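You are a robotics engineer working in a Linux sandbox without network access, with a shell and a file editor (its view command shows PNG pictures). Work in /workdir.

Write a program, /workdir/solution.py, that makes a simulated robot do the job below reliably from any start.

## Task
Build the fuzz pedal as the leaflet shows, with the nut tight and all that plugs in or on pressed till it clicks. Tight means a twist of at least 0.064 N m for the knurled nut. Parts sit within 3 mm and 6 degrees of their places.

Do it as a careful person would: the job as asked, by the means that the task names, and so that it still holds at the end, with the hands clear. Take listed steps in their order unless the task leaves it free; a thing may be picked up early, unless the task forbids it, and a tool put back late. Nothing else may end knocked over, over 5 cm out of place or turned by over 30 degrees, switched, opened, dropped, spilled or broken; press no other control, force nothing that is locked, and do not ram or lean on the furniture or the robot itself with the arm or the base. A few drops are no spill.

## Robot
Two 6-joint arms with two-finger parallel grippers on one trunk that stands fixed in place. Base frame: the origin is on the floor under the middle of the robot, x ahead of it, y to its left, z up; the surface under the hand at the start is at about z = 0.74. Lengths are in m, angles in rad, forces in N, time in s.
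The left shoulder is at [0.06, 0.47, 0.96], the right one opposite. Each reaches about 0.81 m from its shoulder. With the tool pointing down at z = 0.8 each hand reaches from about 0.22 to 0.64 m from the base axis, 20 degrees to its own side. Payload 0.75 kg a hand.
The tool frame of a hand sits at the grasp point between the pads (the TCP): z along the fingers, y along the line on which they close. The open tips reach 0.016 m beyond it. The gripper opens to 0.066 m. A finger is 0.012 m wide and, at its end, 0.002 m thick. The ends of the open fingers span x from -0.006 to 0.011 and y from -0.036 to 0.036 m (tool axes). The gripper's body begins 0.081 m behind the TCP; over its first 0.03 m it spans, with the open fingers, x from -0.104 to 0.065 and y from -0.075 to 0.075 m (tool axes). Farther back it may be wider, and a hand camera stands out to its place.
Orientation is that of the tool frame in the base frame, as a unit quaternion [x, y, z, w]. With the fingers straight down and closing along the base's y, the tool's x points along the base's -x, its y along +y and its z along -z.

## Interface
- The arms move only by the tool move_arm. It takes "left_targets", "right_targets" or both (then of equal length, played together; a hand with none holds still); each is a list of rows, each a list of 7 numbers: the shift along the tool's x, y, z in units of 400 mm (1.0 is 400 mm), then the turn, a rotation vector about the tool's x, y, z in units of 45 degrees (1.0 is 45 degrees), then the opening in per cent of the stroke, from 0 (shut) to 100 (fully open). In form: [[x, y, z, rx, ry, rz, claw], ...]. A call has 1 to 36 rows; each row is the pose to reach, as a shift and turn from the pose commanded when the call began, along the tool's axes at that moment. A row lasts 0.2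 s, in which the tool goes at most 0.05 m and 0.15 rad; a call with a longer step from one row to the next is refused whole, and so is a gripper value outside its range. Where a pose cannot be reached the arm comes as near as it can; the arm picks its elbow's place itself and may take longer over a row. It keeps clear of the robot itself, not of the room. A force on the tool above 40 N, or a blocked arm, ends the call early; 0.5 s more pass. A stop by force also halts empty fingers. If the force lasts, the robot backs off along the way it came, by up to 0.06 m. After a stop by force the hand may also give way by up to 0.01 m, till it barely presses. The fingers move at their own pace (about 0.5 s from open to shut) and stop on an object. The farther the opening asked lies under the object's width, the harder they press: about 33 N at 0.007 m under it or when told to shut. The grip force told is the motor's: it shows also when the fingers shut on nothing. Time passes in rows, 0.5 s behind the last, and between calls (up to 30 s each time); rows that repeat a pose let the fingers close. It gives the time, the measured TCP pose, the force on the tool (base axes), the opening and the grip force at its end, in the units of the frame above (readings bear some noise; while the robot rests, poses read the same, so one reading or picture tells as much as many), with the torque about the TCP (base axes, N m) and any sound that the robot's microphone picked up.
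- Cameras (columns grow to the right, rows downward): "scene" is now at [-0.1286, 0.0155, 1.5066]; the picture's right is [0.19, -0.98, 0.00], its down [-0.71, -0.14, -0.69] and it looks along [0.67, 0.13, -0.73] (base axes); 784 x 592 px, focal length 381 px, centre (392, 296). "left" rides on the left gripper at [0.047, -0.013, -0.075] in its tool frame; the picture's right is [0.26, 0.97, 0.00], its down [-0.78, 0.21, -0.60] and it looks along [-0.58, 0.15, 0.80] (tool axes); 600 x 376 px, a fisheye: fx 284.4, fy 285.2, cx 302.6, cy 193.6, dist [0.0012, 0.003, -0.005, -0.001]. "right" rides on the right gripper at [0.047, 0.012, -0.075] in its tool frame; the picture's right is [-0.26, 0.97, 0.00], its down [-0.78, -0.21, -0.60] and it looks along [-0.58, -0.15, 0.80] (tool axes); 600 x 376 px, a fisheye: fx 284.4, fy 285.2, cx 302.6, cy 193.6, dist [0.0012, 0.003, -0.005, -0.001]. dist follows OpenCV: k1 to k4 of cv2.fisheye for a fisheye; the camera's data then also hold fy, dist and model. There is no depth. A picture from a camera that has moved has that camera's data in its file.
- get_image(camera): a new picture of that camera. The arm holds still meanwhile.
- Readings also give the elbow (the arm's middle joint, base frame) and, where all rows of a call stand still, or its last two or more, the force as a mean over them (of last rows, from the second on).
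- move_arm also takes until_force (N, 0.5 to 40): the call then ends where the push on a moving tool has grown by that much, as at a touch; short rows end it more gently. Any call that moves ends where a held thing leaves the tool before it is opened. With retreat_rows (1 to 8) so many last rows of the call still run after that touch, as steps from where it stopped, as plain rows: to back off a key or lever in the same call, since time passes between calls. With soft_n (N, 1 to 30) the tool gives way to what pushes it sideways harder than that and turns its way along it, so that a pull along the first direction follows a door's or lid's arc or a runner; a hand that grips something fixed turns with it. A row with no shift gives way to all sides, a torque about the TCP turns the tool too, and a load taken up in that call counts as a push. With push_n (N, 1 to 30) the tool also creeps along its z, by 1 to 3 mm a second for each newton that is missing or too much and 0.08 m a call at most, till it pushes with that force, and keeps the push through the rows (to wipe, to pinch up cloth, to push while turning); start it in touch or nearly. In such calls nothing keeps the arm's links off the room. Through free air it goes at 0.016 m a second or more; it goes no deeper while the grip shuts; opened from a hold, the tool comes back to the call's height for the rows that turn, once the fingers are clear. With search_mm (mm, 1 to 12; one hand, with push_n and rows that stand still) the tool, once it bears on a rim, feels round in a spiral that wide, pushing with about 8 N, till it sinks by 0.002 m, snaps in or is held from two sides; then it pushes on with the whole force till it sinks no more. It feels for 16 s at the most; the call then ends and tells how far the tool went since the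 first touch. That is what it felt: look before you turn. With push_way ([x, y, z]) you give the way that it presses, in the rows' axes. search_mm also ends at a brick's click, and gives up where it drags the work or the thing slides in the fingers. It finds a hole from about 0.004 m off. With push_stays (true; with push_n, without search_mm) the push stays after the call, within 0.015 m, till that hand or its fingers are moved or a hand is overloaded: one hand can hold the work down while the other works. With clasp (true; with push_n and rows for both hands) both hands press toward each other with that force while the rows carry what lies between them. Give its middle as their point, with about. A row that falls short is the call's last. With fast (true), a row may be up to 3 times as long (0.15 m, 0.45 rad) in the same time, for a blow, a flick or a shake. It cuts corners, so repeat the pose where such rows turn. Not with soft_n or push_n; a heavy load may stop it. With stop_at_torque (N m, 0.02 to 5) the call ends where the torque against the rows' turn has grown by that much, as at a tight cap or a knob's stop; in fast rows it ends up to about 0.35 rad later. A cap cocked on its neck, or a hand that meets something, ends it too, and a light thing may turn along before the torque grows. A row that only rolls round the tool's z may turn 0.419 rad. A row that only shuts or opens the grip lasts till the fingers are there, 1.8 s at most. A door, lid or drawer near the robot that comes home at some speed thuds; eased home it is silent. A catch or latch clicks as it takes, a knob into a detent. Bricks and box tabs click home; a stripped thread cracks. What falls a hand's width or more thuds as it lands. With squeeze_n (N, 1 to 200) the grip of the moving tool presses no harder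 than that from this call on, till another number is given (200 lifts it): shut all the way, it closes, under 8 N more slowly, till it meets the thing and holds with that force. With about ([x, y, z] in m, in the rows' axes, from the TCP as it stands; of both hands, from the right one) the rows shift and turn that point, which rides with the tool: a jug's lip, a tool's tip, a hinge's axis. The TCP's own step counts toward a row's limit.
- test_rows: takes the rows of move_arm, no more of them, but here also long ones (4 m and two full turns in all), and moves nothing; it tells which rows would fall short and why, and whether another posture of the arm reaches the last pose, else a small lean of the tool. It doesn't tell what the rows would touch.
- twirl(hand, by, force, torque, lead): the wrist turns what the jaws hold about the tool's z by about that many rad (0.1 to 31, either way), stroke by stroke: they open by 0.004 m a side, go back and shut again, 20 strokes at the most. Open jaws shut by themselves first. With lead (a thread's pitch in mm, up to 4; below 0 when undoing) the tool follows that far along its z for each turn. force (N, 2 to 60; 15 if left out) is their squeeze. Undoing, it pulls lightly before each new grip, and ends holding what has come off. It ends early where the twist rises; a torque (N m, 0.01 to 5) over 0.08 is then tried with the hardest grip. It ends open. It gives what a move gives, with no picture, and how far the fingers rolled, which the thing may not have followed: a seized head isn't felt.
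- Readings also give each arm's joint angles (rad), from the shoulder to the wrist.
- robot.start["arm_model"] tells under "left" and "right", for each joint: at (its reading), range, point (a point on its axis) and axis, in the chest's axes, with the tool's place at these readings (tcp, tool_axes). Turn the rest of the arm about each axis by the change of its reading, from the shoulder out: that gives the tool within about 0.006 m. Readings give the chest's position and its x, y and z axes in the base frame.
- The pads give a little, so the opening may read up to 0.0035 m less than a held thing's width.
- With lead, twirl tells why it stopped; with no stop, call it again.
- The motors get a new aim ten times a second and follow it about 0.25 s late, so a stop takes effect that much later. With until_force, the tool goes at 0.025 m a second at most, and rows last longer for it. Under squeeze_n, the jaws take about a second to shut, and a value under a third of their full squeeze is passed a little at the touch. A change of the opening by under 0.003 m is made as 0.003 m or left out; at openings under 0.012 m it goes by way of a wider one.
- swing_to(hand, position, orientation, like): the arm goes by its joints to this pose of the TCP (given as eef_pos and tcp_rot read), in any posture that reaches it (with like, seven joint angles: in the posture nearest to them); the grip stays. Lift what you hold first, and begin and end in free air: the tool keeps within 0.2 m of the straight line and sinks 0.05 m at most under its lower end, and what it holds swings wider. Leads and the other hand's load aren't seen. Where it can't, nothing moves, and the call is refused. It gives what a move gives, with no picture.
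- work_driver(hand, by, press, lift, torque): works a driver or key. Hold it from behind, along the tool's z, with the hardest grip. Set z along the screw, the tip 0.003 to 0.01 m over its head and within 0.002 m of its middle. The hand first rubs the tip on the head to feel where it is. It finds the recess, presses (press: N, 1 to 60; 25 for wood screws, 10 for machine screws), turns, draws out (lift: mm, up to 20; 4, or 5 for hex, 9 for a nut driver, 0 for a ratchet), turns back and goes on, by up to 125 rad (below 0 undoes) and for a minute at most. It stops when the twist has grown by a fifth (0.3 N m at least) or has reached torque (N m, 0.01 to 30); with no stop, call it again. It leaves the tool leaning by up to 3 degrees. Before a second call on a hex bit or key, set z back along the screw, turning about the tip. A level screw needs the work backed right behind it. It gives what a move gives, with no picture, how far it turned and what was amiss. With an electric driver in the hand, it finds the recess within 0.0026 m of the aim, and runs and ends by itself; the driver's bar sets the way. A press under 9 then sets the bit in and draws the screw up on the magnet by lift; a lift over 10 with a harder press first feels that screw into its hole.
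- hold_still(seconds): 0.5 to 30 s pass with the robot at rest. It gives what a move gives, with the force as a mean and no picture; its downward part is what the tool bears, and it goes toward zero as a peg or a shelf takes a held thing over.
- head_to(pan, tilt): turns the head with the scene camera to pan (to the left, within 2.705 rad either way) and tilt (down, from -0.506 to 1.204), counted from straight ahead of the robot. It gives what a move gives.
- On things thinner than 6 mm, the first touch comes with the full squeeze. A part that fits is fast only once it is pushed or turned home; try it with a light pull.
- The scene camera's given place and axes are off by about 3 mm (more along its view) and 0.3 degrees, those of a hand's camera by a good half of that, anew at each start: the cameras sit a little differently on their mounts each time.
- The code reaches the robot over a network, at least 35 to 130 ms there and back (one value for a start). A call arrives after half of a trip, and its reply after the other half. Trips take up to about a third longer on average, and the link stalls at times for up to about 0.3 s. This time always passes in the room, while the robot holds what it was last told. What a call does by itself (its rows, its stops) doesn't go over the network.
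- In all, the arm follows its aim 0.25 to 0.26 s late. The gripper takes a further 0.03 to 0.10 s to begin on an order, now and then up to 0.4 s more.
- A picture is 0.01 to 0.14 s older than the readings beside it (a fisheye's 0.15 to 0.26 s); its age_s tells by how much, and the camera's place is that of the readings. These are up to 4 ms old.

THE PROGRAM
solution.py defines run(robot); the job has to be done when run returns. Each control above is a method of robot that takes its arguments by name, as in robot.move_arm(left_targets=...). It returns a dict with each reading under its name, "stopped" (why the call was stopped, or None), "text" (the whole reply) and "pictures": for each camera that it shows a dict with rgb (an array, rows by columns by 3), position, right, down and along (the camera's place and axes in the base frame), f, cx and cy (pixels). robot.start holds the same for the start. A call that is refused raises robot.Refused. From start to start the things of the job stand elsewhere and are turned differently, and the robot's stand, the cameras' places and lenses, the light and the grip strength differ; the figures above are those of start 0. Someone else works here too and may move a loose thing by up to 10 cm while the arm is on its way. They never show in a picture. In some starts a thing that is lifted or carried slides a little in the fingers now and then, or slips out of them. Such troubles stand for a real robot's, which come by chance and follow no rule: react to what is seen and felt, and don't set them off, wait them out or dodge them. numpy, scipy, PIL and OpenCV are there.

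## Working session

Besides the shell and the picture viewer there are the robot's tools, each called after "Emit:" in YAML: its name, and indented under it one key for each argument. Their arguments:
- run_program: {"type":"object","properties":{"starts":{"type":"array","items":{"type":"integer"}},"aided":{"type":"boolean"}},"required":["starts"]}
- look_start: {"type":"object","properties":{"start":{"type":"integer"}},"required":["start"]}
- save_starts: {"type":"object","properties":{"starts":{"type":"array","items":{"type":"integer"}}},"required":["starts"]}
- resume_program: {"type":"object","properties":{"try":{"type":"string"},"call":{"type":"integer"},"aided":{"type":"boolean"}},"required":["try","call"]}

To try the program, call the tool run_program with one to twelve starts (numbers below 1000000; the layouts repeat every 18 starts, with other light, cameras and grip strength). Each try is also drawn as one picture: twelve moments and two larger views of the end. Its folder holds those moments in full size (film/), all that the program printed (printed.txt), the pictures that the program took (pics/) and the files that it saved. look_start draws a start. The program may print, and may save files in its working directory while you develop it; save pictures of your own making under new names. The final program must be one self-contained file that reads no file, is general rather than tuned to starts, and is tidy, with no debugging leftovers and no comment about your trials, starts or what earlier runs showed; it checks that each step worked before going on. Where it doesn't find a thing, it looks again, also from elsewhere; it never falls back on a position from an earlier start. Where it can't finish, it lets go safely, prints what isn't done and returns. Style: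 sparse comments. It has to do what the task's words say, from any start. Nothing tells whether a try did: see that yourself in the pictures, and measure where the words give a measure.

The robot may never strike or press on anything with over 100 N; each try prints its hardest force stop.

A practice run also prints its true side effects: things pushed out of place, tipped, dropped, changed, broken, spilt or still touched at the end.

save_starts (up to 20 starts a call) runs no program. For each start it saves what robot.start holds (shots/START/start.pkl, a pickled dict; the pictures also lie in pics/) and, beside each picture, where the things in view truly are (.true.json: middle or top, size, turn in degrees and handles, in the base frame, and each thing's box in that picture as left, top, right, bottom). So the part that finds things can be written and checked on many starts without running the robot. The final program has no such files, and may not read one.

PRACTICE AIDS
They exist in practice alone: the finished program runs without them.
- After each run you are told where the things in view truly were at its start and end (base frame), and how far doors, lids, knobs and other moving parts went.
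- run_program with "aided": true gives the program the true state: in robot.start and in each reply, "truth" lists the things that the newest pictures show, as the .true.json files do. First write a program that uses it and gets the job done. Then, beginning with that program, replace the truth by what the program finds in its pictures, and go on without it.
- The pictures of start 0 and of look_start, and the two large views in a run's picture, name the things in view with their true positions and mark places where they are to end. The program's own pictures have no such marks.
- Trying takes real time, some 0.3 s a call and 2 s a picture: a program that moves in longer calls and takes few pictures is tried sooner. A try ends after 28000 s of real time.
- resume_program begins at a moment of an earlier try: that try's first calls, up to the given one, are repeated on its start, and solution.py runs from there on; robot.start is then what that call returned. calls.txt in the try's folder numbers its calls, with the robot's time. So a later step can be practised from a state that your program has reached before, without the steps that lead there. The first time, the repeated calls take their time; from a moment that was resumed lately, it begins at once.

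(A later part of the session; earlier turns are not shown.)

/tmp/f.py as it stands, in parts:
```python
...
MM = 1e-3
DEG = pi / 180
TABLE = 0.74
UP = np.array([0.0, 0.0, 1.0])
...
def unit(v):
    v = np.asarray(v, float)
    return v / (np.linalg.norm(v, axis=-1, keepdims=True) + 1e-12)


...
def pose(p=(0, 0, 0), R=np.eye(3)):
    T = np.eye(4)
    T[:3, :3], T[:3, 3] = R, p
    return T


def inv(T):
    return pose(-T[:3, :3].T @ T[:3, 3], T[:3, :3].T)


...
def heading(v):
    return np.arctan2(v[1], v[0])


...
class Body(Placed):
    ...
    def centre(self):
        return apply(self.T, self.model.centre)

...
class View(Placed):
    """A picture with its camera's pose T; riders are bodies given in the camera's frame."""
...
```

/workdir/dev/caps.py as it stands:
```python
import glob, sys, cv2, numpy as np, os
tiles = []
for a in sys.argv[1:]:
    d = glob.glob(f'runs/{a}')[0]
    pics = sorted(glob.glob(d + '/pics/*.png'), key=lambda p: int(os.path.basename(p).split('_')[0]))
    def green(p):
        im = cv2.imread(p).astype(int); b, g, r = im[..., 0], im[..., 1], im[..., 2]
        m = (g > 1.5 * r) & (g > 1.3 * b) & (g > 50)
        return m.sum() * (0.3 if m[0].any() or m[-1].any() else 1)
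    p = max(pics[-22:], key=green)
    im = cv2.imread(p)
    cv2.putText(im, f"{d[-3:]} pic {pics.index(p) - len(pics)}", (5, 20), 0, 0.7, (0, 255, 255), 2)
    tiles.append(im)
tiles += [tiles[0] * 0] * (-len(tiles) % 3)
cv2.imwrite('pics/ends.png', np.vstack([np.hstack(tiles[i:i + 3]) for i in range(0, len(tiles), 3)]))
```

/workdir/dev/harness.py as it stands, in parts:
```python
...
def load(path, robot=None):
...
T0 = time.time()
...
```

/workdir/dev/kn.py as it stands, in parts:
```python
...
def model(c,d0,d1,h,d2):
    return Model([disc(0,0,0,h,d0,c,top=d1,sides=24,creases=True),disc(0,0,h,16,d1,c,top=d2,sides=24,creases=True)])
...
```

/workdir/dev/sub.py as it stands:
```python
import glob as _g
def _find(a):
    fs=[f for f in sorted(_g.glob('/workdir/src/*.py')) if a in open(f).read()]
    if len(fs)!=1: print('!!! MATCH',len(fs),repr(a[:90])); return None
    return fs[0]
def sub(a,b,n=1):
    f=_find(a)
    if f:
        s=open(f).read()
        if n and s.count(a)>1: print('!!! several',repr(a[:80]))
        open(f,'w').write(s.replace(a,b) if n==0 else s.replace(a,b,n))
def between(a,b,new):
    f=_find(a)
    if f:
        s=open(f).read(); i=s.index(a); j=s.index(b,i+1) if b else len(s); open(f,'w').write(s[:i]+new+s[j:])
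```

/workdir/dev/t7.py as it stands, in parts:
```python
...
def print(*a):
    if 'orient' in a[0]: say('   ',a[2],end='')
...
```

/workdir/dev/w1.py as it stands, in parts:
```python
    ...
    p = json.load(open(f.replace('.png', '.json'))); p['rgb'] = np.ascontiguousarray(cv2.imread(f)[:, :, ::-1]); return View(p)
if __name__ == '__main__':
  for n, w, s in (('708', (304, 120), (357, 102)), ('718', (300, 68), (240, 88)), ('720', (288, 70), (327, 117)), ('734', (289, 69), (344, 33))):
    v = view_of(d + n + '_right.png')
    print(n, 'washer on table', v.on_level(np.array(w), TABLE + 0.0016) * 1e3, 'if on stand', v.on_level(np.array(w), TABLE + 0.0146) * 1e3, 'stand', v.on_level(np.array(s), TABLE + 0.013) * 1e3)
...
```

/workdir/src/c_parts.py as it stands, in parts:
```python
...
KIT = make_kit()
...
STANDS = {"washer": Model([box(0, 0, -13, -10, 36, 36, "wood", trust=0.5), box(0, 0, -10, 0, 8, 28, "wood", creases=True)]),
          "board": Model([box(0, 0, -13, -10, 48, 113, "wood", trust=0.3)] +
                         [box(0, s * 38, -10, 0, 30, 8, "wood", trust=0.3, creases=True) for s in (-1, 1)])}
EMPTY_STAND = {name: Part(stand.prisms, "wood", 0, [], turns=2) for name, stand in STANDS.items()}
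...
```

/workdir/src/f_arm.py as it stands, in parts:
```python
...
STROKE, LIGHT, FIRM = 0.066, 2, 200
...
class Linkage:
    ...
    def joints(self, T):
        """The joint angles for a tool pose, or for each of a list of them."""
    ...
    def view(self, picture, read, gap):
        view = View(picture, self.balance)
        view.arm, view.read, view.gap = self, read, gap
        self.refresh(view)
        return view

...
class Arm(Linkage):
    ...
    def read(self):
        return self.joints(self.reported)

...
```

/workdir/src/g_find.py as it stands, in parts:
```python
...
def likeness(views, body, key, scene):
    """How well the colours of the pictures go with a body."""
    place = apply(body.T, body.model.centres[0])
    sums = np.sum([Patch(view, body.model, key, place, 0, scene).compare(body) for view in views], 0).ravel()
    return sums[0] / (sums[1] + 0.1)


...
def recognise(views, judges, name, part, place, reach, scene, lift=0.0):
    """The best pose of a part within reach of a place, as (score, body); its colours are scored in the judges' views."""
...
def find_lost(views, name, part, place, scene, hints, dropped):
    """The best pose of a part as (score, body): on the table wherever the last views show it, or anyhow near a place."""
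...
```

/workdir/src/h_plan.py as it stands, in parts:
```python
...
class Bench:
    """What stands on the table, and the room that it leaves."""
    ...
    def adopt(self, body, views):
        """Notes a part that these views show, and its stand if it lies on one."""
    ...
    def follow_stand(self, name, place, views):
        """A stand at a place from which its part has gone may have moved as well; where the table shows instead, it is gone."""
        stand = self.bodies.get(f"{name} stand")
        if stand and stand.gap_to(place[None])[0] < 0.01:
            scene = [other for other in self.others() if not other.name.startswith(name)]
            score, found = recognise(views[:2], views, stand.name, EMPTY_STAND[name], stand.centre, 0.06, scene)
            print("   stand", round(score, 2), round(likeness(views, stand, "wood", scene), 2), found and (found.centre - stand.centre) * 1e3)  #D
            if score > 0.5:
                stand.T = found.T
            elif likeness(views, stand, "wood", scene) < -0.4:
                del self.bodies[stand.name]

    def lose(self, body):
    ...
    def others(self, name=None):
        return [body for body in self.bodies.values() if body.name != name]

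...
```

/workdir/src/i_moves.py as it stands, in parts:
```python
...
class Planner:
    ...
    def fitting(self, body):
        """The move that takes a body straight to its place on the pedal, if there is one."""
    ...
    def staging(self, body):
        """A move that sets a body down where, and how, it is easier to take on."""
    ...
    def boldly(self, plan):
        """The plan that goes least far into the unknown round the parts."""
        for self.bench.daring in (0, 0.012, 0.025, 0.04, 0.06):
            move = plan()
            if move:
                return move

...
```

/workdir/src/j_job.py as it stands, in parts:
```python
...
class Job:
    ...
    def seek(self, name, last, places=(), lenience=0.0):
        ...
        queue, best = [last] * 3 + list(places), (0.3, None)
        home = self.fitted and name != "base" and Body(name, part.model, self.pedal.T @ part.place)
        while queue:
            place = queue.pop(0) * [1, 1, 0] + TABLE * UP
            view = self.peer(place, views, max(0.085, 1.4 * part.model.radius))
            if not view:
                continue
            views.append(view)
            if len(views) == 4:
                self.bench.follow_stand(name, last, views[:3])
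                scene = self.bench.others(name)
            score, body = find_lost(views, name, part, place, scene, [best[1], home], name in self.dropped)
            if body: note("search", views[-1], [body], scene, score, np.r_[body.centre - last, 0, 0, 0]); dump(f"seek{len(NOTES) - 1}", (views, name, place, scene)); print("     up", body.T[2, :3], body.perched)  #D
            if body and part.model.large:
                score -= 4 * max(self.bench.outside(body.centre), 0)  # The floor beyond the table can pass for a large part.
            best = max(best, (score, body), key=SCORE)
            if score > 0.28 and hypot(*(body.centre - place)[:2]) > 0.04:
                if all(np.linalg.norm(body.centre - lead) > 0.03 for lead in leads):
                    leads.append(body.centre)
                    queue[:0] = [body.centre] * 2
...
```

```bash
cd /workdir && grep -n "def view" -A16 src/f_arm.py; grep -n "def look" -A12 src/f_arm.py; grep -n "def camera\|def forward\|def joints\|def inverse\|def solve\|def postures" -A8 src/f_arm.py | head -70; grep -n "self.mount" src/f_arm.py; sed -n 715,720p runs/087_start259/calls.txt | cut -c1-300; cat runs/087_start259/pics/718_right.json | head -c 600
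```

```text
83:    def view(self, picture, read, gap):
84-        view = View(picture, self.balance)
85-        view.arm, view.read, view.gap = self, read, gap
86-        self.refresh(view)
87-        return view
88-
89-    def refresh(self, view):
90-        view.T, view.balance = self.camera(view.read), np.float32(self.balance)
91-        view.riders = [finger.at(inv(self.mount) @ finger.T) for finger in fingers(view.gap)]
92-
93-
94-def hull_points():
95-    def rings(low, high, shares, across):
96-        u, v = np.meshgrid(np.linspace(0, 1, across[0]), np.linspace(0, 1, across[1]))
97-        mix = np.stack([(1 - u) * (1 - v), u * (1 - v), u * v, (1 - u) * v], -1).reshape(-1, 4)
98-        return np.vstack([mix @ (low + (high - low) * share) for share in shares])
99-
257:    def look(self):
258-        return self.view(self.call("get_image", camera=self.hand)["pictures"][self.hand], self.read, self.gap)
259-
41:    def forward(self, q):
42-        R = rot_z(self.side * q[0]) @ rot_y(q[1])
43-        p = self.shoulder + R @ [0.05955, 0, 0.3]
44-        R = R @ rot_y(q[2] - pi / 2)
45-        p = p + R[:, 0] * FOREARM
46-        R = R @ rot_x(self.side * q[3]) @ rot_y(q[4]) @ rot_x(self.side * q[5])
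47-        return pose(p + R[:, 0] * HAND_LENGTH, R @ WRIST_TO_TOOL)
48-
49:    def joints(self, T):
50-        """The joint angles for a tool pose, or for each of a list of them."""
51-        T = np.asarray(T)
52-        x, y, z = (T[..., :3, 3] - T[..., :3, 2] * HAND_LENGTH - self.shoulder).T
53-        span = np.clip(np.sqrt(x * x + y * y + z * z), 0.05, UPPER_ARM + FOREARM - 1e-6)
54-        lift = np.arctan2(np.hypot(x, y), z) - np.arccos((UPPER_ARM ** 2 + span ** 2 - FOREARM ** 2) / (2 * UPPER_ARM * span))
55-        bend = np.arccos((span ** 2 - UPPER_ARM ** 2 - FOREARM ** 2) / (2 * UPPER_ARM * FOREARM))
56-        turn = np.arctan2(y, x)
57-        forearm = Rotation.from_euler("ZY", np.array([turn, lift + bend - pi / 2]).T)
--
80:    def camera(self, read):
81-        return self.forward(read + self.offsets) @ self.mount
82-
83-    def view(self, picture, read, gap):
84-        view = View(picture, self.balance)
85-        view.arm, view.read, view.gap = self, read, gap
86-        self.refresh(view)
87-        return view
88-
36:        self.mount, self.offsets, self.balance = mount, np.zeros(6), np.ones(3)
81:        return self.forward(read + self.offsets) @ self.mount
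91:        view.riders = [finger.at(inv(self.mount) @ finger.T) for finger in fingers(view.gap)]
715 1363.1 s get_image
716 1372.2 s move_arm
717 1372.4 s get_image
718 1378.8 s move_arm
719 1379.0 s get_image
720 1383.8 s move_arm
{"position": [0.5264, -0.2758, 0.8825], "right": [0.2481, 0.945, 0.2134], "down": [0.5447, -0.3182, 0.7759], "along": [0.8011, -0.0762, -0.5936], "f": 284.4, "cx": 302.6, "cy": 193.6, "fy": 285.2, "dist": [0.0012, 0.003, -0.005, -0.001], "model": "fisheye", "age_s": 0.189}
```

```bash
cd /workdir && sed -n 24,38p src/f_arm.py; cat > dev/w2.py <<'E'
exec(open('/workdir/dev/w1.py').read().split("if __name__")[0])
job = load('/workdir/runs/088_start259/ck644.pkl')
job.planner.parts.update({k: v for k, v in KIT.items() if k != 'base'})
for b in job.bench.others('base'):
    if b.name in KIT: b.model = KIT[b.name].model
arm = next(a for a in job.arms if a.hand == 'right')
nominal = pose([0.047, 0.012, -0.075], np.array([unit(np.array(v)) for v in ([-0.26, 0.97, 0], [-0.78, -0.21, -0.6], [-0.58, -0.15, 0.8])]).T)
nominal[:3, :3] = Rotation.from_matrix(nominal[:3, :3]).as_matrix()
def cal(n):
    f = d + n + '_right.png'
    p = json.load(open(f.replace('.png', '.json'))); p['rgb'] = np.ascontiguousarray(cv2.imread(f)[:, :, ::-1])
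    return arm.view(p, arm.joints(View(p).T @ inv(nominal)), STROKE)
names = sorted(os.path.basename(f)[:3] for f in glob.glob(d + '7[12]?_right.png'))
print(names)
views = [cal(n) for n in ('718', '720', '723', '726')]
bench = job.bench
last = bench.bodies['washer'].centre; place = last * [1, 1, 0] + TABLE * UP
t = time.time()
s, b = find_lost(views, 'washer', KIT['washer'], place, bench.others('washer'), [None, None], False)
print('before', s, b and b.centre * 1e3, time.time() - t)
bench.follow_stand('washer', last, views[:3])
print('stand', bench.bodies.get('washer stand') and bench.bodies['washer stand'].centre * 1e3, time.time() - t)
s, b = find_lost(views, 'washer', KIT['washer'], place, bench.others('washer'), [None, None], False)
print('after', s, b and b.centre * 1e3, b and len(b.model.prisms), time.time() - t)
bench.adopt(b, views)
m = job.planner.boldly(lambda: job.planner.fitting(b) or job.planner.staging(b))
print('move', m and (m.arm.hand, m.fits, m.spare, (b.T @ m.grasp)[:3, 3] * 1e3), time.time() - t)
E
timeout 200 python3 dev/w2.py
```

```text
class Stuck(Exception):
    """The job cannot go on."""


class Linkage:
    """An arm's kinematics, and what is known of the errors in its readings."""

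    def __init__(self, hand, mount):
        self.hand, self.side = hand, 1 if hand == "right" else -1
        self.shoulder = np.array([0.06, -0.47 * self.side, 0.96])
        self.mount, self.offsets, self.balance = mount, np.zeros(6), np.ones(3)

    def shift(self, step):
['718', '720', '723', '726', '728']
      stray 0.56 0.98 [ 607.37 -264.56  743.  ] [ 0.03 -0.03  1.  ]
      stray 0.56 0.98 [ 607.34 -264.59  742.98] [-0.03  0.04  1.  ]
      stray 0.56 1.0 [ 607.32 -264.58  743.05] [0.04 0.01 1.  ]
      stray 0.57 0.97 [ 607.38 -264.55  742.85] [ 0.03 -0.05  1.  ]
      stray 0.56 0.98 [ 607.33 -264.59  743.  ] [ 0.03 -0.05  1.  ]
      stray 0.55 1.0 [ 607.34 -264.58  742.98] [0.02 0.06 1.  ]
before 0.4959401025859646 [ 607.38 -264.55  742.85] 2.1548147201538086
   stand 0.7 -0.81 [  1.66 -28.98   0.12]
stand [ 605.14 -299.54  746.75] 2.2512316703796387
after 0.7272786628730186 [ 607.25 -264.48  741.21] 3 2.9730358123779297
      orient washer [0.15 0.04 0.15 0.04]
move ('right', True, 0.012, array([ 603.98, -267.75,  757.02])) 3.320598840713501
```

```bash
cd /workdir && cat > dev/p1.py <<'E'
exec(open('/workdir/dev/sub.py').read())
sub('''        """A stand at a place from which its part has gone may have moved as well; where the table shows instead, it is gone."""
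''', '''        """A stand at a place from which its part has gone may have moved as well."""
''')
sub('''recognise(views[:2], views, stand.name, EMPTY_STAND[name], stand.centre, 0.06, scene)''', '''recognise(views, views, stand.name, EMPTY_STAND[name], stand.centre, 0.1, scene)''')
sub('''            if score > 0.5:
                stand.T = found.T
            elif likeness(views, stand, "wood", scene) < -0.4:
                del self.bodies[stand.name]
''', '''            if score > 0.55 and np.linalg.norm(found.centre - stand.centre) > 4 * MM:
                stand.T = found.T
''')
sub('''            if len(views) == 4:
                self.bench.follow_stand(name, last, views[:3])
                scene = self.bench.others(name)
''', '''            if len(views) in (2, 4):
                self.bench.follow_stand(name, last, views[-2:])
''')
E
python3 dev/p1.py && cat > dev/w3.py <<'E'
exec(open('/workdir/dev/w2.py').read().split("t = time.time()")[0])
stand = bench.bodies['washer stand']; T0_ = stand.T.copy()
for pair in ((0, 1), (2, 3), (1, 2), (0, 2)):
    stand.T = T0_.copy(); t = time.time()
    two = [views[i] for i in pair]
    bench.follow_stand('washer', last, two)
    s, b = find_lost(two, 'washer', KIT['washer'], place, bench.others('washer'), [None, None], False)
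    print(pair, 'stand', stand.centre * 1e3, round(heading(stand.T[:, 0]) / DEG), 'washer', round(s, 2), b and b.centre * 1e3, round(time.time() - t, 1))
print('--- parts still on their stands')
count = 0
for f in sorted(glob.glob('runs/0[78]*/seek*.pkl'), reverse=True):
    raw = open(f, 'rb').read()
    if b'washer stand' not in raw and b'board stand' not in raw: continue
    try: vs, name, place, scene = load(f)
    except Exception as e: continue
    if name not in STANDS or len(vs) != 2: continue
    bench = Bench(); bench.bodies = {b.name: b for b in scene}
    st = bench.bodies.get(name + ' stand')
    if not st: continue
    c = st.centre.copy(); print(f, name, end=' '); bench.follow_stand(name, place, vs); print('      moved', (st.centre - c) * 1e3)
    count += 1
    if count > 24 or time.time() - T0 > 60: break
E
timeout 120 python3 dev/w3.py 2>&1 | cut -c1-200
```

```text
['718', '720', '723', '726', '728']
   stand 0.68 -0.8 [  1.66 -28.98   0.12]
(0, 1) stand [ 605.14 -299.54  746.75] 66 washer 0.65 [ 607.23 -264.49  741.1 ] 0.7
   stand 0.75 -0.8 [  1.67 -28.69  -0.24]
(2, 3) stand [ 605.15 -299.25  746.39] 66 washer 0.73 [ 608.3  -264.3   740.96] 0.7
   stand 0.69 -0.79 [ -0.17 -29.53  -0.19]
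(1, 2) stand [ 603.31 -300.09  746.44] 66 washer 0.73 [ 607.22 -264.5   741.07] 0.6
   stand 0.71 -0.79 [  1.89 -29.08  -0.15]
(0, 2) stand [ 605.37 -299.64  746.49] 66 washer 0.69 [ 608.48 -263.84  740.9 ] 0.8
--- parts still on their stands
runs/088_start259/seek37.pkl board    stand -0.0 -0.61 [-101.64   98.94   -0.07]
      moved [0. 0. 0.]
runs/073_start167/seek15.pkl board    stand 0.08 -0.54 [105.49  92.47   0.2 ]
      moved [0. 0. 0.]
```

```bash
cd /workdir && python3 dev/final.py && python3 -m py_compile solution.py && diff dev/final_v3.py solution.py; cp solution.py dev/final_v4.py; grep -n "#D\|open(\|pickle\|truth" solution.py
```

```text
undefined set()
2583 lines; longest 144 ; prints [2453, 2534, 2581]
419a420
> EMPTY_STAND = {name: Part(stand.prisms, "wood", 0, [], turns=2) for name, stand in STANDS.items()}
1477a1479,1487
>     def follow_stand(self, name, place, views):
>         """A stand at a place from which its part has gone may have moved as well."""
>         stand = self.bodies.get(f"{name} stand")
>         if stand and stand.gap_to(place[None])[0] < 0.01:
>             scene = [other for other in self.others() if not other.name.startswith(name)]
>             score, found = recognise(views, views, stand.name, EMPTY_STAND[name], stand.centre, 0.1, scene)
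>             if score > 0.55 and np.linalg.norm(found.centre - stand.centre) > 4 * MM:
>                 stand.T = found.T
> 
1981a1992,1993
>             if len(views) in (2, 4):
>                 self.bench.follow_stand(name, last, views[-2:])
```

Emit:
run_program:
  starts: [264,265,266,267,268,269,270,271,272,273,274,275]

```text
start 264: the program ran to its end; ended at 1632 s after 969 calls; force stops 0; side effects: none; picture: runs/089_start264/film.png
truly, at the start (base frame, m): pedal base middle [0.467, -0.163, 0.75], turned -89.0 degrees; pedal cover middle [0.492, -0.248, 0.755], turned -90.0 degrees; switch washer middle [0.46, -0.354, 0.754], turned -71.0 degrees; circuit board middle [0.477, -0.064, 0.756], turned -113.0 degrees; pedal battery middle [0.628, -0.106, 0.748], turned 50.0 degrees; transistor middle [0.398, 0.172, 0.745], turned 148.0 degrees; transistor middle [0.333, 0.132, 0.745], turned 168.0 degrees; white jack socket middle [0.574, -0.121, 0.747], turned 56.0 degrees; black jack socket middle [0.471, 0.159, 0.747], turned -50.0 degrees; red potentiometer middle [0.65, 0.123, 0.748], turned 19.0 degrees; yellow potentiometer middle [0.565, 0.083, 0.748], turned -156.0 degrees; blue potentiometer middle [0.477, 0.069, 0.748], turned -13.0 degrees; foot switch middle [0.34, 0.071, 0.748], turned -170.0 degrees; knurled nut middle [0.56, -0.422, 0.744], turned 158.0 degrees; red knob middle [0.326, -0.272, 0.748], turned 88.0 degrees; yellow knob middle [0.542, -0.306, 0.748], turned 157.0 degrees
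truly, at the end (base frame, m): pedal base middle [0.355, -0.085, 0.75], turned 179.0 degrees; pedal cover middle [0.355, -0.085, 0.76], turned 179.0 degrees; switch washer middle [0.355, -0.063, 0.776], turned -175.0 degrees; circuit board middle [0.354, -0.1, 0.757], turned 179.0 degrees; pedal battery middle [0.356, -0.03, 0.757], turned 179.0 degrees; transistor middle [0.337, -0.062, 0.763], turned 89.0 degrees; transistor middle [0.374, -0.063, 0.763], turned 88.0 degrees; white jack socket middle [0.371, -0.091, 0.764], turned 179.0 degrees; black jack socket middle [0.339, -0.09, 0.764], turned 179.0 degrees; red potentiometer middle [0.367, -0.139, 0.773], turned 88.0 degrees; yellow potentiometer middle [0.34, -0.139, 0.773], turned -91.0 degrees; blue potentiometer middle [0.354, -0.115, 0.773], turned 88.0 degrees; foot switch middle [0.355, -0.063, 0.777], turned 180.0 degrees; knurled nut middle [0.355, -0.063, 0.782], turned -115.0 degrees; red knob middle [0.367, -0.139, 0.785], turned 177.0 degrees; yellow knob middle [0.34, -0.139, 0.785], turned -179.0 degrees
Trouble with tightening the nut: stopped in row 6 (right hand): the held thing left the tool; the commanded pose is now the measured one

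start 265: the program ran to its end; ended at 1647 s after 946 calls; force stops 0; side effects: none; picture: runs/089_start265/film.png
truly, at the start (base frame, m): pedal base middle [0.398, -0.12, 0.75], turned -90.0 degrees; pedal cover middle [0.419, -0.221, 0.755], turned -95.0 degrees; switch washer middle [0.471, -0.315, 0.754], turned -87.0 degrees; circuit board middle [0.419, -0.044, 0.756], turned -88.0 degrees; pedal battery middle [0.396, 0.1, 0.748], turned -49.0 degrees; transistor middle [0.237, 0.093, 0.745], turned 95.0 degrees; transistor middle [0.212, -0.039, 0.745], turned 36.0 degrees; white jack socket middle [0.425, 0.015, 0.747], turned 12.0 degrees; black jack socket middle [0.522, -0.018, 0.747], turned 18.0 degrees; red potentiometer middle [0.327, 0.025, 0.748], turned 157.0 degrees; yellow potentiometer middle [0.329, 0.11, 0.748], turned -12.0 degrees; blue potentiometer middle [0.246, 0.129, 0.748], turned -165.0 degrees; foot switch middle [0.516, -0.134, 0.748], turned -76.0 degrees; knurled nut middle [0.393, -0.287, 0.744], turned -19.0 degrees; red knob middle [0.431, -0.403, 0.748], turned 140.0 degrees; yellow knob middle [0.529, -0.265, 0.748], turned -113.0 degrees
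truly, at the end (base frame, m): pedal base middle [0.395, -0.118, 0.75], turned -89.0 degrees; pedal cover middle [0.395, -0.119, 0.76], turned -89.0 degrees; switch washer middle [0.372, -0.118, 0.776], turned -60.0 degrees; circuit board middle [0.41, -0.118, 0.757], turned -90.0 degrees; pedal battery middle [0.34, -0.119, 0.757], turned -89.0 degrees; transistor middle [0.373, -0.1, 0.763], turned 179.0 degrees; transistor middle [0.373, -0.137, 0.763], turned -89.0 degrees; white jack socket middle [0.401, -0.102, 0.764], turned -90.0 degrees; black jack socket middle [0.401, -0.134, 0.764], turned -90.0 degrees; red potentiometer middle [0.449, -0.104, 0.773], turned 0.0 degrees; yellow potentiometer middle [0.449, -0.131, 0.773], turned -90.0 degrees; blue potentiometer middle [0.425, -0.118, 0.773], turned -90.0 degrees; knurled nut middle [0.373, -0.119, 0.782], turned 134.0 degrees; red knob middle [0.449, -0.104, 0.785], turned -89.0 degrees; yellow knob middle [0.449, -0.131, 0.785], turned -88.0 degrees; blue knob middle [0.425, -0.118, 0.785], turned -89.0 degrees
Trouble with fitting the transistor 1: the transistor 1 is not where it was

start 266: the program ran to its end; ended at 1700 s after 1041 calls; force stops 0; side effects: none; picture: runs/089_start266/film.png
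truly, at the start (base frame, m): pedal base middle [0.448, -0.028, 0.75], turned -95.0 degrees; pedal cover middle [0.45, -0.141, 0.755], turned -92.0 degrees; switch washer middle [0.509, -0.262, 0.754], turned -94.0 degrees; circuit board middle [0.476, 0.103, 0.756], turned -90.0 degrees; pedal battery middle [0.286, 0.044, 0.748], turned -92.0 degrees; transistor middle [0.531, 0.194, 0.745], turned 131.0 degrees; transistor middle [0.61, 0.268, 0.745], turned 57.0 degrees; white jack socket middle [0.515, 0.038, 0.747], turned -37.0 degrees; black jack socket middle [0.577, -0.105, 0.747], turned -117.0 degrees; red potentiometer middle [0.33, 0.216, 0.748], turned -110.0 degrees; yellow potentiometer middle [0.349, 0.061, 0.748], turned 174.0 degrees; blue potentiometer middle [0.38, 0.16, 0.748], turned -167.0 degrees; foot switch middle [0.337, -0.152, 0.748], turned -78.0 degrees; knurled nut middle [0.341, -0.257, 0.744], turned 126.0 degrees; red knob middle [0.453, -0.269, 0.748], turned -63.0 degrees; yellow knob middle [0.356, -0.205, 0.748], turned -82.0 degrees
truly, at the end (base frame, m): pedal base middle [0.357, -0.041, 0.75], turned -93.0 degrees; pedal cover middle [0.357, -0.041, 0.76], turned -93.0 degrees; switch washer middle [0.335, -0.04, 0.776], turned 142.0 degrees; black jack socket middle [0.362, -0.058, 0.764], turned -92.0 degrees; red potentiometer middle [0.411, -0.031, 0.773], turned -93.0 degrees; yellow potentiometer middle [0.41, -0.057, 0.773], turned -2.0 degrees; blue potentiometer middle [0.387, -0.043, 0.773], turned -3.0 degrees; foot switch middle [0.335, -0.04, 0.777], turned -93.0 degrees; knurled nut middle [0.335, -0.04, 0.782], turned -117.0 degrees; red knob middle [0.411, -0.031, 0.785], turned -94.0 degrees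; yellow knob middle [0.41, -0.057, 0.785], turned -94.0 degrees; blue knob middle [0.387, -0.043, 0.785], turned -92.0 degrees; switch topper middle [0.335, -0.04, 0.797], turned -125.0 degrees; thumb nut middle [0.424, 0.602, 0.906], turned -90.0 degrees; black block middle [0.409, -0.463, 0.795], turned -90.0 degrees; guard cage middle [0.424, 0.67, 0.857], turned -90.0 degrees
Trouble with fitting the board: the board does not go home
Trouble with fitting the board: stopped in row 7 (left hand): the held thing left the tool; the commanded pose is now the measured one
Trouble with fitting the white jack: the white jack sits badly in the fingers
Trouble with fitting the yellow pot: the yellow pot is not in the fingers
Trouble with fitting the yellow pot: stopped in row 8 (right hand): the held thing left the tool; the commanded pose is now the measured one

start 267: the program ran to its end; ended at 1562 s after 947 calls; force stops 0; side effects: none; picture: runs/089_start267/film.png
truly, at the start (base frame, m): pedal base middle [0.287, -0.105, 0.75], turned 5.0 degrees; pedal cover middle [0.47, -0.148, 0.755], turned -91.0 degrees; switch washer middle [0.523, -0.236, 0.754], turned -73.0 degrees; circuit board middle [0.489, 0.093, 0.756], turned -98.0 degrees; pedal battery middle [0.416, 0.231, 0.748], turned 29.0 degrees; transistor middle [0.333, 0.167, 0.745], turned -110.0 degrees; transistor middle [0.446, -0.058, 0.745], turned -61.0 degrees; white jack socket middle [0.262, 0.092, 0.747], turned -18.0 degrees; black jack socket middle [0.494, 0.171, 0.747], turned 3.0 degrees; red potentiometer middle [0.579, 0.142, 0.748], turned 71.0 degrees; yellow potentiometer middle [0.433, 0.013, 0.748], turned -177.0 degrees; blue potentiometer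 middle [0.348, 0.078, 0.748], turned -52.0 degrees; foot switch middle [0.511, 0.239, 0.748], turned 83.0 degrees; knurled nut middle [0.549, -0.309, 0.744], turned 135.0 degrees; red knob middle [0.38, -0.076, 0.748], turned -177.0 degrees; yellow knob middle [0.435, -0.306, 0.748], turned -178.0 degrees
truly, at the end (base frame, m): pedal base middle [0.308, -0.088, 0.75], turned -5.0 degrees; pedal cover middle [0.309, -0.088, 0.76], turned -5.0 degrees; switch washer middle [0.307, -0.109, 0.776], turned 145.0 degrees; circuit board middle [0.31, -0.072, 0.757], turned -5.0 degrees; black jack socket middle [0.325, -0.083, 0.764], turned -5.0 degrees; yellow potentiometer middle [0.326, -0.035, 0.773], turned 85.0 degrees; foot switch middle [0.306, -0.11, 0.777], turned -7.0 degrees; knurled nut middle [0.306, -0.11, 0.782], turned 119.0 degrees; red knob middle [0.3, -0.033, 0.785], turned -6.0 degrees; yellow knob middle [0.326, -0.035, 0.785], turned -6.0 degrees; blue knob middle [0.311, -0.058, 0.785], turned -3.0 degrees; switch topper middle [0.306, -0.11, 0.797], turned 40.0 degrees; thumb nut middle [0.424, 0.602, 0.906], turned -90.0 degrees; black block middle [0.409, -0.463, 0.795], turned -90.0 degrees; guard cage middle [0.424, 0.67, 0.857], turned -90.0 degrees; red block middle [0.337, -0.535, 0.783], turned -86.0 degrees
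Trouble with fitting the board: the board sits badly in the fingers
Trouble with tightening the nut: stopped in row 8 (right hand): the held thing left the tool; the commanded pose is now the measured one

start 268: the program ran to its end; ended at 1740 s after 963 calls; force stops 0; side effects: none; picture: runs/089_start268/film.png
truly, at the start (base frame, m): pedal base middle [0.442, -0.09, 0.75], turned -90.0 degrees; pedal cover middle [0.44, -0.18, 0.755], turned -81.0 degrees; switch washer middle [0.491, -0.258, 0.754], turned -85.0 degrees; circuit board middle [0.433, 0.014, 0.756], turned -110.0 degrees; pedal battery middle [0.279, -0.038, 0.748], turned 138.0 degrees; transistor middle [0.475, 0.175, 0.745], turned -37.0 degrees; transistor middle [0.534, 0.142, 0.745], turned 10.0 degrees; white jack socket middle [0.319, 0.076, 0.747], turned 12.0 degrees; black jack socket middle [0.371, 0.168, 0.747], turned 139.0 degrees; red potentiometer middle [0.562, -0.042, 0.748], turned 34.0 degrees; yellow potentiometer middle [0.426, 0.105, 0.748], turned 38.0 degrees; blue potentiometer middle [0.558, 0.034, 0.748], turned -69.0 degrees; foot switch middle [0.567, 0.222, 0.748], turned -1.0 degrees; knurled nut middle [0.371, -0.267, 0.744], turned -155.0 degrees; red knob middle [0.499, -0.323, 0.748], turned 142.0 degrees; yellow knob middle [0.549, -0.151, 0.748], turned -51.0 degrees
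truly, at the end (base frame, m): pedal base middle [0.348, -0.095, 0.75], turned -58.0 degrees; pedal cover middle [0.348, -0.095, 0.76], turned -58.0 degrees; switch washer middle [0.329, -0.106, 0.776], turned -58.0 degrees; circuit board middle [0.361, -0.087, 0.757], turned -58.0 degrees; red potentiometer middle [0.387, -0.055, 0.773], turned -149.0 degrees; blue potentiometer middle [0.373, -0.079, 0.773], turned -149.0 degrees; foot switch middle [0.329, -0.106, 0.777], turned -58.0 degrees; knurled nut middle [0.329, -0.106, 0.782], turned -5.0 degrees; red knob middle [0.387, -0.055, 0.785], turned -60.0 degrees; yellow knob middle [0.401, -0.078, 0.785], turned -58.0 degrees; blue knob middle [0.373, -0.079, 0.785], turned -57.0 degrees; switch topper middle [0.329, -0.106, 0.797], turned 58.0 degrees; thumb nut middle [0.424, 0.552, 0.906], turned -90.0 degrees; guard cage middle [0.424, 0.62, 0.857], turned -90.0 degrees; thumb nut middle [0.424, 0.688, 0.906], turned -90.0 degrees; valve shield middle [0.424, 0.62, 0.838], turned -90.0 degrees

start 269: the program ran to its end; ended at 1775 s after 962 calls; force stops 0; side effects: none; picture: runs/089_start269/film.png
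truly, at the start (base frame, m): pedal base middle [0.451, -0.074, 0.75], turned -87.0 degrees; pedal cover middle [0.457, -0.169, 0.755], turned -103.0 degrees; switch washer middle [0.479, -0.266, 0.754], turned -104.0 degrees; circuit board middle [0.404, 0.047, 0.756], turned -109.0 degrees; pedal battery middle [0.339, 0.191, 0.748], turned -31.0 degrees; transistor middle [0.256, 0.067, 0.745], turned 109.0 degrees; transistor middle [0.582, -0.042, 0.745], turned -108.0 degrees; white jack socket middle [0.511, 0.061, 0.747], turned 24.0 degrees; black jack socket middle [0.451, 0.13, 0.747], turned 175.0 degrees; red potentiometer middle [0.503, 0.17, 0.748], turned 0.0 degrees; yellow potentiometer middle [0.271, 0.024, 0.748], turned 14.0 degrees; blue potentiometer middle [0.377, -0.261, 0.748], turned 55.0 degrees; foot switch middle [0.333, -0.035, 0.748], turned 96.0 degrees; knurled nut middle [0.451, -0.339, 0.744], turned 49.0 degrees; red knob middle [0.328, -0.334, 0.748], turned -97.0 degrees; yellow knob middle [0.561, -0.284, 0.748], turned 81.0 degrees
truly, at the end (base frame, m): pedal base middle [0.332, -0.075, 0.75], turned -33.0 degrees; pedal cover middle [0.332, -0.075, 0.76], turned -33.0 degrees; switch washer middle [0.321, -0.094, 0.776], turned 26.0 degrees; circuit board middle [0.341, -0.062, 0.757], turned -33.0 degrees; white jack socket middle [0.322, -0.062, 0.764], turned -32.0 degrees; red potentiometer middle [0.35, -0.023, 0.773], turned 147.0 degrees; yellow potentiometer middle [0.373, -0.037, 0.773], turned 57.0 degrees; blue potentiometer middle [0.349, -0.05, 0.773], turned -123.0 degrees; foot switch middle [0.321, -0.094, 0.777], turned -33.0 degrees; knurled nut middle [0.321, -0.094, 0.782], turned -166.0 degrees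; red knob middle [0.35, -0.023, 0.785], turned -33.0 degrees; yellow knob middle [0.373, -0.037, 0.785], turned -33.0 degrees; blue knob middle [0.349, -0.05, 0.785], turned -34.0 degrees; switch topper middle [0.321, -0.094, 0.797], turned 138.0 degrees; thumb nut middle [0.424, 0.552, 0.906], turned -90.0 degrees; guard cage middle [0.424, 0.62, 0.857], turned -90.0 degrees
Trouble with fitting the yellow pot: the yellow pot is not where it was
Trouble with fitting the yellow pot: the yellow pot does not go home
Trouble with fitting the switch: the switch is not where it was
Trouble with tightening the nut: stopped in row 11 (right hand): the held thing left the tool; the commanded pose is now the measured one

start 270: the program ran to its end; ended at 1505 s after 944 calls; force stops 0; side effects: none; picture: runs/089_start270/film.png
truly, at the start (base frame, m): pedal base middle [0.441, 0.007, 0.75], turned -79.0 degrees; pedal cover middle [0.431, -0.1, 0.755], turned -86.0 degrees; switch washer middle [0.564, -0.158, 0.754], turned -86.0 degrees; circuit board middle [0.467, 0.1, 0.756], turned -98.0 degrees; pedal battery middle [0.597, 0.282, 0.748], turned -66.0 degrees; transistor middle [0.553, 0.138, 0.745], turned -74.0 degrees; transistor middle [0.325, 0.175, 0.745], turned 33.0 degrees; white jack socket middle [0.444, 0.162, 0.747], turned -116.0 degrees; black jack socket middle [0.609, 0.182, 0.747], turned -76.0 degrees; red potentiometer middle [0.49, 0.297, 0.748], turned 168.0 degrees; yellow potentiometer middle [0.601, 0.013, 0.748], turned -77.0 degrees; blue potentiometer middle [0.442, 0.202, 0.748], turned 172.0 degrees; foot switch middle [0.288, 0.092, 0.748], turned 58.0 degrees; knurled nut middle [0.436, -0.19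, 0.744], turned -104.0 degrees; red knob middle [0.567, -0.034, 0.748], turned 116.0 degrees; yellow knob middle [0.386, -0.247, 0.748], turned 43.0 degrees
truly, at the end (base frame, m): pedal base middle [0.339, 0.066, 0.75], turned 166.0 degrees; pedal cover middle [0.339, 0.066, 0.76], turned 167.0 degrees; switch washer middle [0.344, 0.087, 0.776], turned -42.0 degrees; knurled nut middle [0.344, 0.087, 0.782], turned 28.0 degrees; red knob middle [0.339, 0.01, 0.785], turned 166.0 degrees; yellow knob middle [0.313, 0.017, 0.785], turned 165.0 degrees; blue knob middle [0.332, 0.037, 0.785], turned 167.0 degrees; switch topper middle [0.344, 0.087, 0.797], turned 34.0 degrees; thumb nut middle [0.424, 0.652, 0.906], turned -90.0 degrees; black block middle [0.409, -0.413, 0.795], turned -90.0 degrees; red block middle [0.337, -0.485, 0.783], turned -86.0 degrees; teal block middle [0.409, -0.485, 0.77], turned -94.0 degrees; yellow block middle [0.337, -0.413, 0.758], turned -89.0 degrees; red block middle [0.481, -0.413, 0.783], turned -92.0 degrees; scrap tray middle [0.377, 0.492, 0.755], turned -90.0 degrees; guard cage middle [0.424, 0.72, 0.857], turned -90.0 degrees
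Trouble with fitting the red knob: the red knob needs another grasp

start 271: the program ran to its end; ended at 1719 s after 961 calls; force stops 0; side effects: none; picture: runs/089_start271/film.png
truly, at the start (base frame, m): pedal base middle [0.369, -0.064, 0.75], turned -90.0 degrees; pedal cover middle [0.392, -0.198, 0.755], turned -90.0 degrees; switch washer middle [0.466, -0.275, 0.754], turned -110.0 degrees; circuit board middle [0.406, 0.058, 0.756], turned -73.0 degrees; pedal battery middle [0.333, 0.248, 0.748], turned -78.0 degrees; transistor middle [0.3, 0.181, 0.745], turned 29.0 degrees; transistor middle [0.249, -0.018, 0.745], turned -103.0 degrees; white jack socket middle [0.241, 0.078, 0.747], turned -86.0 degrees; black jack socket middle [0.499, -0.073, 0.747], turned 12.0 degrees; red potentiometer middle [0.431, 0.159, 0.748], turned 116.0 degrees; yellow potentiometer middle [0.572, 0.145, 0.748], turned 90.0 degrees; blue potentiometer middle [0.475, 0.24, 0.748], turned 72.0 degrees; foot switch middle [0.54, -0.125, 0.748], turned -112.0 degrees; knurled nut middle [0.529, 0.062, 0.744], turned 125.0 degrees; red knob middle [0.404, -0.264, 0.748], turned -80.0 degrees; yellow knob middle [0.557, -0.187, 0.748], turned 92.0 degrees
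truly, at the end (base frame, m): pedal base middle [0.37, -0.049, 0.75], turned -99.0 degrees; pedal cover middle [0.371, -0.05, 0.76], turned -99.0 degrees; switch washer middle [0.349, -0.046, 0.776], turned 21.0 degrees; black jack socket middle [0.374, -0.066, 0.764], turned -99.0 degrees; red potentiometer middle [0.426, -0.045, 0.773], turned -99.0 degrees; yellow potentiometer middle [0.421, -0.072, 0.773], turned -100.0 degrees; blue potentiometer middle [0.4, -0.055, 0.773], turned 170.0 degrees; foot switch middle [0.349, -0.045, 0.777], turned 80.0 degrees; knurled nut middle [0.349, -0.045, 0.782], turned 145.0 degrees; red knob middle [0.426, -0.045, 0.785], turned -101.0 degrees; yellow knob middle [0.421, -0.072, 0.785], turned -98.0 degrees; blue knob middle [0.4, -0.055, 0.785], turned -101.0 degrees; switch topper middle [0.349, -0.045, 0.797], turned -45.0 degrees; thumb nut middle [0.374, 0.552, 0.906], turned -90.0 degrees; guard cage middle [0.374, 0.62, 0.857], turned -90.0 degrees; thumb nut middle [0.374, 0.688, 0.906], turned -90.0 degrees
Trouble with fitting the battery: the battery is not where it was
Trouble with fitting the transistor 1: the transistor 1 does not go home
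Trouble with tightening the nut: stopped in row 10 (right hand): the held thing left the tool; the commanded pose is now the measured one
Trouble with tightening the nut: the pedal is not where it was

start 272: the program ran to its end; ended at 1616 s after 950 calls; force stops 0; side effects: none; picture: runs/089_start272/film.png
truly, at the start (base frame, m): pedal base middle [0.41, 0.088, 0.75], turned -97.0 degrees; pedal cover middle [0.442, 0.002, 0.755], turned -90.0 degrees; switch washer middle [0.517, -0.076, 0.754], turned -85.0 degrees; circuit board middle [0.442, 0.218, 0.756], turned -90.0 degrees; pedal battery middle [0.295, 0.263, 0.748], turned 41.0 degrees; white jack socket middle [0.522, 0.165, 0.747], turned 28.0 degrees; black jack socket middle [0.561, 0.289, 0.747], turned 143.0 degrees; red potentiometer middle [0.53, 0.108, 0.748], turned 93.0 degrees; yellow potentiometer middle [0.333, 0.191, 0.748], turned -122.0 degrees; blue potentiometer middle [0.575, 0.236, 0.748], turned 140.0 degrees; foot switch middle [0.273, 0.123, 0.748], turned -126.0 degrees; knurled nut middle [0.572, 0.168, 0.744], turned 102.0 degrees; red knob middle [0.399, -0.09, 0.748], turned -148.0 degrees; yellow knob middle [0.584, -0.048, 0.748], turned 79.0 degrees; blue knob middle [0.358, -0.141, 0.748], turned -2.0 degrees; switch topper middle [0.608, 0.122, 0.746], turned 32.0 degrees
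truly, at the end (base frame, m): pedal base middle [0.322, 0.055, 0.75], turned -19.0 degrees; pedal cover middle [0.322, 0.055, 0.76], turned -19.0 degrees; switch washer middle [0.314, 0.034, 0.776], turned -21.0 degrees; red potentiometer middle [0.327, 0.11, 0.773], turned -110.0 degrees; knurled nut middle [0.315, 0.034, 0.782], turned 33.0 degrees; red knob middle [0.327, 0.11, 0.785], turned -20.0 degrees; yellow knob middle [0.353, 0.101, 0.785], turned -18.0 degrees; blue knob middle [0.332, 0.083, 0.786], turned -18.0 degrees; switch topper middle [0.315, 0.034, 0.797], turned 160.0 degrees; red block middle [0.337, -0.385, 0.783], turned -86.0 degrees; teal block middle [0.409, -0.385, 0.77], turned -94.0 degrees; black block middle [0.409, -0.313, 0.795], turned -90.0 degrees; diffuser board middle [0.454, -0.54, 0.762], turned -90.0 degrees; thumb nut middle [0.424, 0.752, 0.906], turned -90.0 degrees; blown valve middle [0.517, 0.571, 0.786], turned -90.0 degrees; scrap tray middle [0.377, 0.592, 0.755], turned -90.0 degrees
Trouble with fitting the battery: the battery does not go home
Trouble with fitting the blue pot: the blue pot is not in the fingers

start 273: the program ran to its end; ended at 1582 s after 905 calls; force stops 0; side effects: none; picture: runs/089_start273/film.png
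truly, at the start (base frame, m): pedal base middle [0.354, -0.371, 0.75], turned -85.0 degrees; pedal cover middle [0.442, -0.117, 0.755], turned 133.0 degrees; switch washer middle [0.567, -0.172, 0.754], turned -71.0 degrees; circuit board middle [0.505, 0.053, 0.756], turned -94.0 degrees; pedal battery middle [0.392, 0.145, 0.748], turned 130.0 degrees; transistor middle [0.587, 0.007, 0.745], turned 156.0 degrees; transistor middle [0.341, -0.127, 0.745], turned 99.0 degrees; white jack socket middle [0.363, 0.044, 0.747], turned 169.0 degrees; black jack socket middle [0.385, 0.233, 0.747], turned 30.0 degrees; red potentiometer middle [0.468, 0.168, 0.748], turned -31.0 degrees; yellow potentiometer middle [0.292, 0.158, 0.748], turned -163.0 degrees; blue potentiometer middle [0.292, -0.12, 0.748], turned -71.0 degrees; foot switch middle [0.53, 0.183, 0.748], turned 77.0 degrees; knurled nut middle [0.532, -0.354, 0.744], turned 118.0 degrees; red knob middle [0.464, -0.351, 0.748], turned -158.0 degrees; yellow knob middle [0.53, -0.259, 0.748], turned -102.0 degrees
truly, at the end (base frame, m): pedal base middle [0.306, 0.069, 0.75], turned -178.0 degrees; pedal cover middle [0.306, 0.069, 0.76], turned -178.0 degrees; switch washer middle [0.305, 0.09, 0.776], turned -28.0 degrees; red potentiometer middle [0.322, 0.015, 0.773], turned 92.0 degrees; yellow potentiometer middle [0.295, 0.014, 0.773], turned -87.0 degrees; blue potentiometer middle [0.307, 0.039, 0.773], turned -88.0 degrees; knurled nut middle [0.305, 0.091, 0.782], turned -53.0 degrees; red knob middle [0.322, 0.015, 0.785], turned -179.0 degrees; yellow knob middle [0.295, 0.014, 0.785], turned -176.0 degrees; blue knob middle [0.307, 0.039, 0.785], turned -177.0 degrees; switch topper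 middle [0.305, 0.091, 0.797], turned -62.0 degrees; thumb nut middle [0.424, 0.552, 0.906], turned -90.0 degrees; keeper bar middle [0.424, 0.62, 0.886], turned -90.0 degrees; guard cage middle [0.424, 0.62, 0.857], turned -90.0 degrees; valve shield middle [0.424, 0.62, 0.838], turned -90.0 degrees; black block middle [0.409, -0.513, 0.795], turned -90.0 degrees
Trouble with fitting the red pot: the red pot is not where it was

start 274: the program ran to its end; ended at 1695 s after 996 calls; force stops 0; side effects: none; picture: runs/089_start274/film.png
truly, at the start (base frame, m): pedal base middle [0.444, -0.066, 0.75], turned -94.0 degrees; pedal cover middle [0.417, -0.171, 0.755], turned -89.0 degrees; switch washer middle [0.54, -0.268, 0.754], turned -100.0 degrees; circuit board middle [0.462, 0.056, 0.756], turned -85.0 degrees; pedal battery middle [0.605, -0.072, 0.748], turned 92.0 degrees; transistor middle [0.472, -0.006, 0.745], turned -82.0 degrees; transistor middle [0.592, 0.132, 0.745], turned -162.0 degrees; white jack socket middle [0.268, 0.071, 0.747], turned -168.0 degrees; black jack socket middle [0.459, 0.243, 0.747], turned 159.0 degrees; red potentiometer middle [0.297, -0.09, 0.748], turned 66.0 degrees; yellow potentiometer middle [0.493, 0.128, 0.748], turned -91.0 degrees; blue potentiometer middle [0.352, 0.189, 0.748], turned 126.0 degrees; foot switch middle [0.599, -0.142, 0.748], turned 2.0 degrees; knurled nut middle [0.296, -0.204, 0.744], turned 69.0 degrees; red knob middle [0.385, -0.284, 0.748], turned -82.0 degrees; yellow knob middle [0.433, -0.271, 0.748], turned -145.0 degrees
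truly, at the end (base frame, m): pedal base middle [0.339, -0.015, 0.75], turned -152.0 degrees; pedal cover middle [0.339, -0.015, 0.76], turned -152.0 degrees; switch washer middle [0.329, 0.005, 0.776], turned -152.0 degrees; circuit board middle [0.347, -0.029, 0.757], turned -152.0 degrees; yellow potentiometer middle [0.353, -0.069, 0.773], turned -152.0 degrees; blue potentiometer middle [0.353, -0.041, 0.773], turned -62.0 degrees; foot switch middle [0.329, 0.005, 0.777], turned -62.0 degrees; knurled nut middle [0.329, 0.005, 0.782], turned -176.0 degrees; red knob middle [0.377, -0.056, 0.785], turned -152.0 degrees; yellow knob middle [0.353, -0.069, 0.785], turned -153.0 degrees; blue knob middle [0.353, -0.041, 0.785], turned -151.0 degrees; switch topper middle [0.329, 0.005, 0.797], turned 9.0 degrees; thumb nut middle [0.424, 0.552, 0.906], turned -90.0 degrees; guard cage middle [0.424, 0.62, 0.857], turned -90.0 degrees; black block middle [0.409, -0.513, 0.795], turned -90.0 degrees; thumb nut middle [0.424, 0.688, 0.906], turned -90.0 degrees
Trouble with placing the base: stopped in row 11 (right hand): the held thing left the tool; the commanded pose is now the measured one
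Trouble with fitting the transistor 2: the transistor 2 does not go home
Trouble with fitting the red pot: the red pot sits badly in the fingers
Trouble with fitting the switch: the switch is not where it was

start 275: the program ran to its end; ended at 1622 s after 899 calls; force stops 0; side effects: none; picture: runs/089_start275/film.png
truly, at the start (base frame, m): pedal base middle [0.379, 0.014, 0.75], turned -96.0 degrees; pedal cover middle [0.445, -0.077, 0.755], turned -91.0 degrees; switch washer middle [0.438, -0.179, 0.754], turned -89.0 degrees; circuit board middle [0.545, 0.091, 0.756], turned -67.0 degrees; pedal battery middle [0.426, 0.26, 0.748], turned 15.0 degrees; transistor middle [0.322, 0.18, 0.745], turned -62.0 degrees; transistor middle [0.599, 0.197, 0.745], turned -103.0 degrees; white jack socket middle [0.379, 0.161, 0.747], turned -46.0 degrees; black jack socket middle [0.539, 0.163, 0.747], turned -26.0 degrees; red potentiometer middle [0.346, -0.068, 0.748], turned -90.0 degrees; yellow potentiometer middle [0.269, 0.165, 0.748], turned -26.0 degrees; blue potentiometer middle [0.455, 0.367, 0.748], turned -1.0 degrees; foot switch middle [0.416, 0.153, 0.748], turned 92.0 degrees; knurled nut middle [0.574, -0.144, 0.744], turned -28.0 degrees; red knob middle [0.548, 0.02, 0.748], turned -177.0 degrees; yellow knob middle [0.381, -0.144, 0.748], turned 34.0 degrees
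truly, at the end (base frame, m): pedal base middle [0.351, 0.073, 0.75], turned -138.0 degrees; pedal cover middle [0.351, 0.073, 0.76], turned -138.0 degrees; switch washer middle [0.336, 0.089, 0.776], turned -166.0 degrees; knurled nut middle [0.336, 0.089, 0.782], turned -58.0 degrees; red knob middle [0.397, 0.042, 0.785], turned -138.0 degrees; yellow knob middle [0.377, 0.024, 0.785], turned -137.0 degrees; blue knob middle [0.371, 0.051, 0.785], turned -140.0 degrees; switch topper middle [0.336, 0.089, 0.797], turned -134.0 degrees; thumb nut middle [0.424, 0.652, 0.906], turned -90.0 degrees; red block middle [0.337, -0.485, 0.783], turned -86.0 degrees; black block middle [0.409, -0.413, 0.795], turned -90.0 degrees; teal block middle [0.409, -0.485, 0.77], turned -94.0 degrees; yellow block middle [0.337, -0.413, 0.758], turned -89.0 degrees; scrap tray middle [0.377, 0.492, 0.755], turned -90.0 degrees; blown valve middle [0.517, 0.471, 0.786], turned -90.0 degrees; red block middle [0.481, -0.413, 0.783], turned -92.0 degrees
Trouble with fitting the board: the board is not in the fingers
```

```bash
cd /workdir && cat dev/ends.py | head -30; python3 dev/ends.py 089; python3 dev/caps.py $(cd runs; ls -d 089_start2*); cmp solution.py dev/final_v4.py && echo same; cat runs/089_*/printed.txt | sed 's/: stopped in row.*the held/: held/' | sort | uniq -c | sort -rn
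```

```text
import glob, sys, cv2, numpy as np, os
tiles = []
for d in sorted(glob.glob(f'runs/{sys.argv[1]}_start*')):
    pics = sorted(glob.glob(d + '/pics/*.png'), key=lambda p: int(os.path.basename(p).split('_')[0]))
    im = cv2.imread(pics[-3])[0:376, 80:520].copy()
    cv2.putText(im, d[-3:], (5, 20), 0, 0.7, (0, 255, 255), 2)
    tiles.append(im)
tiles += [tiles[0] * 0] * (12 - len(tiles))
cv2.imwrite('pics/ends.png', np.vstack([np.hstack(tiles[i:i + 4]) for i in range(0, 12, 4)]))
same
      4 Trouble with tightening the nut: held thing left the tool; the commanded pose is now the measured one
      2 Trouble with fitting the switch: the switch is not where it was
      1 Trouble with tightening the nut: the pedal is not where it was
      1 Trouble with placing the base: held thing left the tool; the commanded pose is now the measured one
      1 Trouble with fitting the yellow pot: the yellow pot is not where it was
      1 Trouble with fitting the yellow pot: the yellow pot is not in the fingers
      1 Trouble with fitting the yellow pot: the yellow pot does not go home
      1 Trouble with fitting the yellow pot: held thing left the tool; the commanded pose is now the measured one
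      1 Trouble with fitting the white jack: the white jack sits badly in the fingers
      1 Trouble with fitting the transistor 2: the transistor 2 does not go home
      1 Trouble with fitting the transistor 1: the transistor 1 is not where it was
      1 Trouble with fitting the transistor 1: the transistor 1 does not go home
      1 Trouble with fitting the red pot: the red pot sits badly in the fingers
      1 Trouble with fitting the red pot: the red pot is not where it was
      1 Trouble with fitting the red knob: the red knob needs another grasp
      1 Trouble with fitting the board: the board sits badly in the fingers
      1 Trouble with fitting the board: the board is not in the fingers
      1 Trouble with fitting the board: the board does not go home
      1 Trouble with fitting the board: held thing left the tool; the commanded pose is now the measured one
      1 Trouble with fitting the blue pot: the blue pot is not in the fingers
      1 Trouble with fitting the battery: the battery is not where it was
      1 Trouble with fitting the battery: the battery does not go home
```

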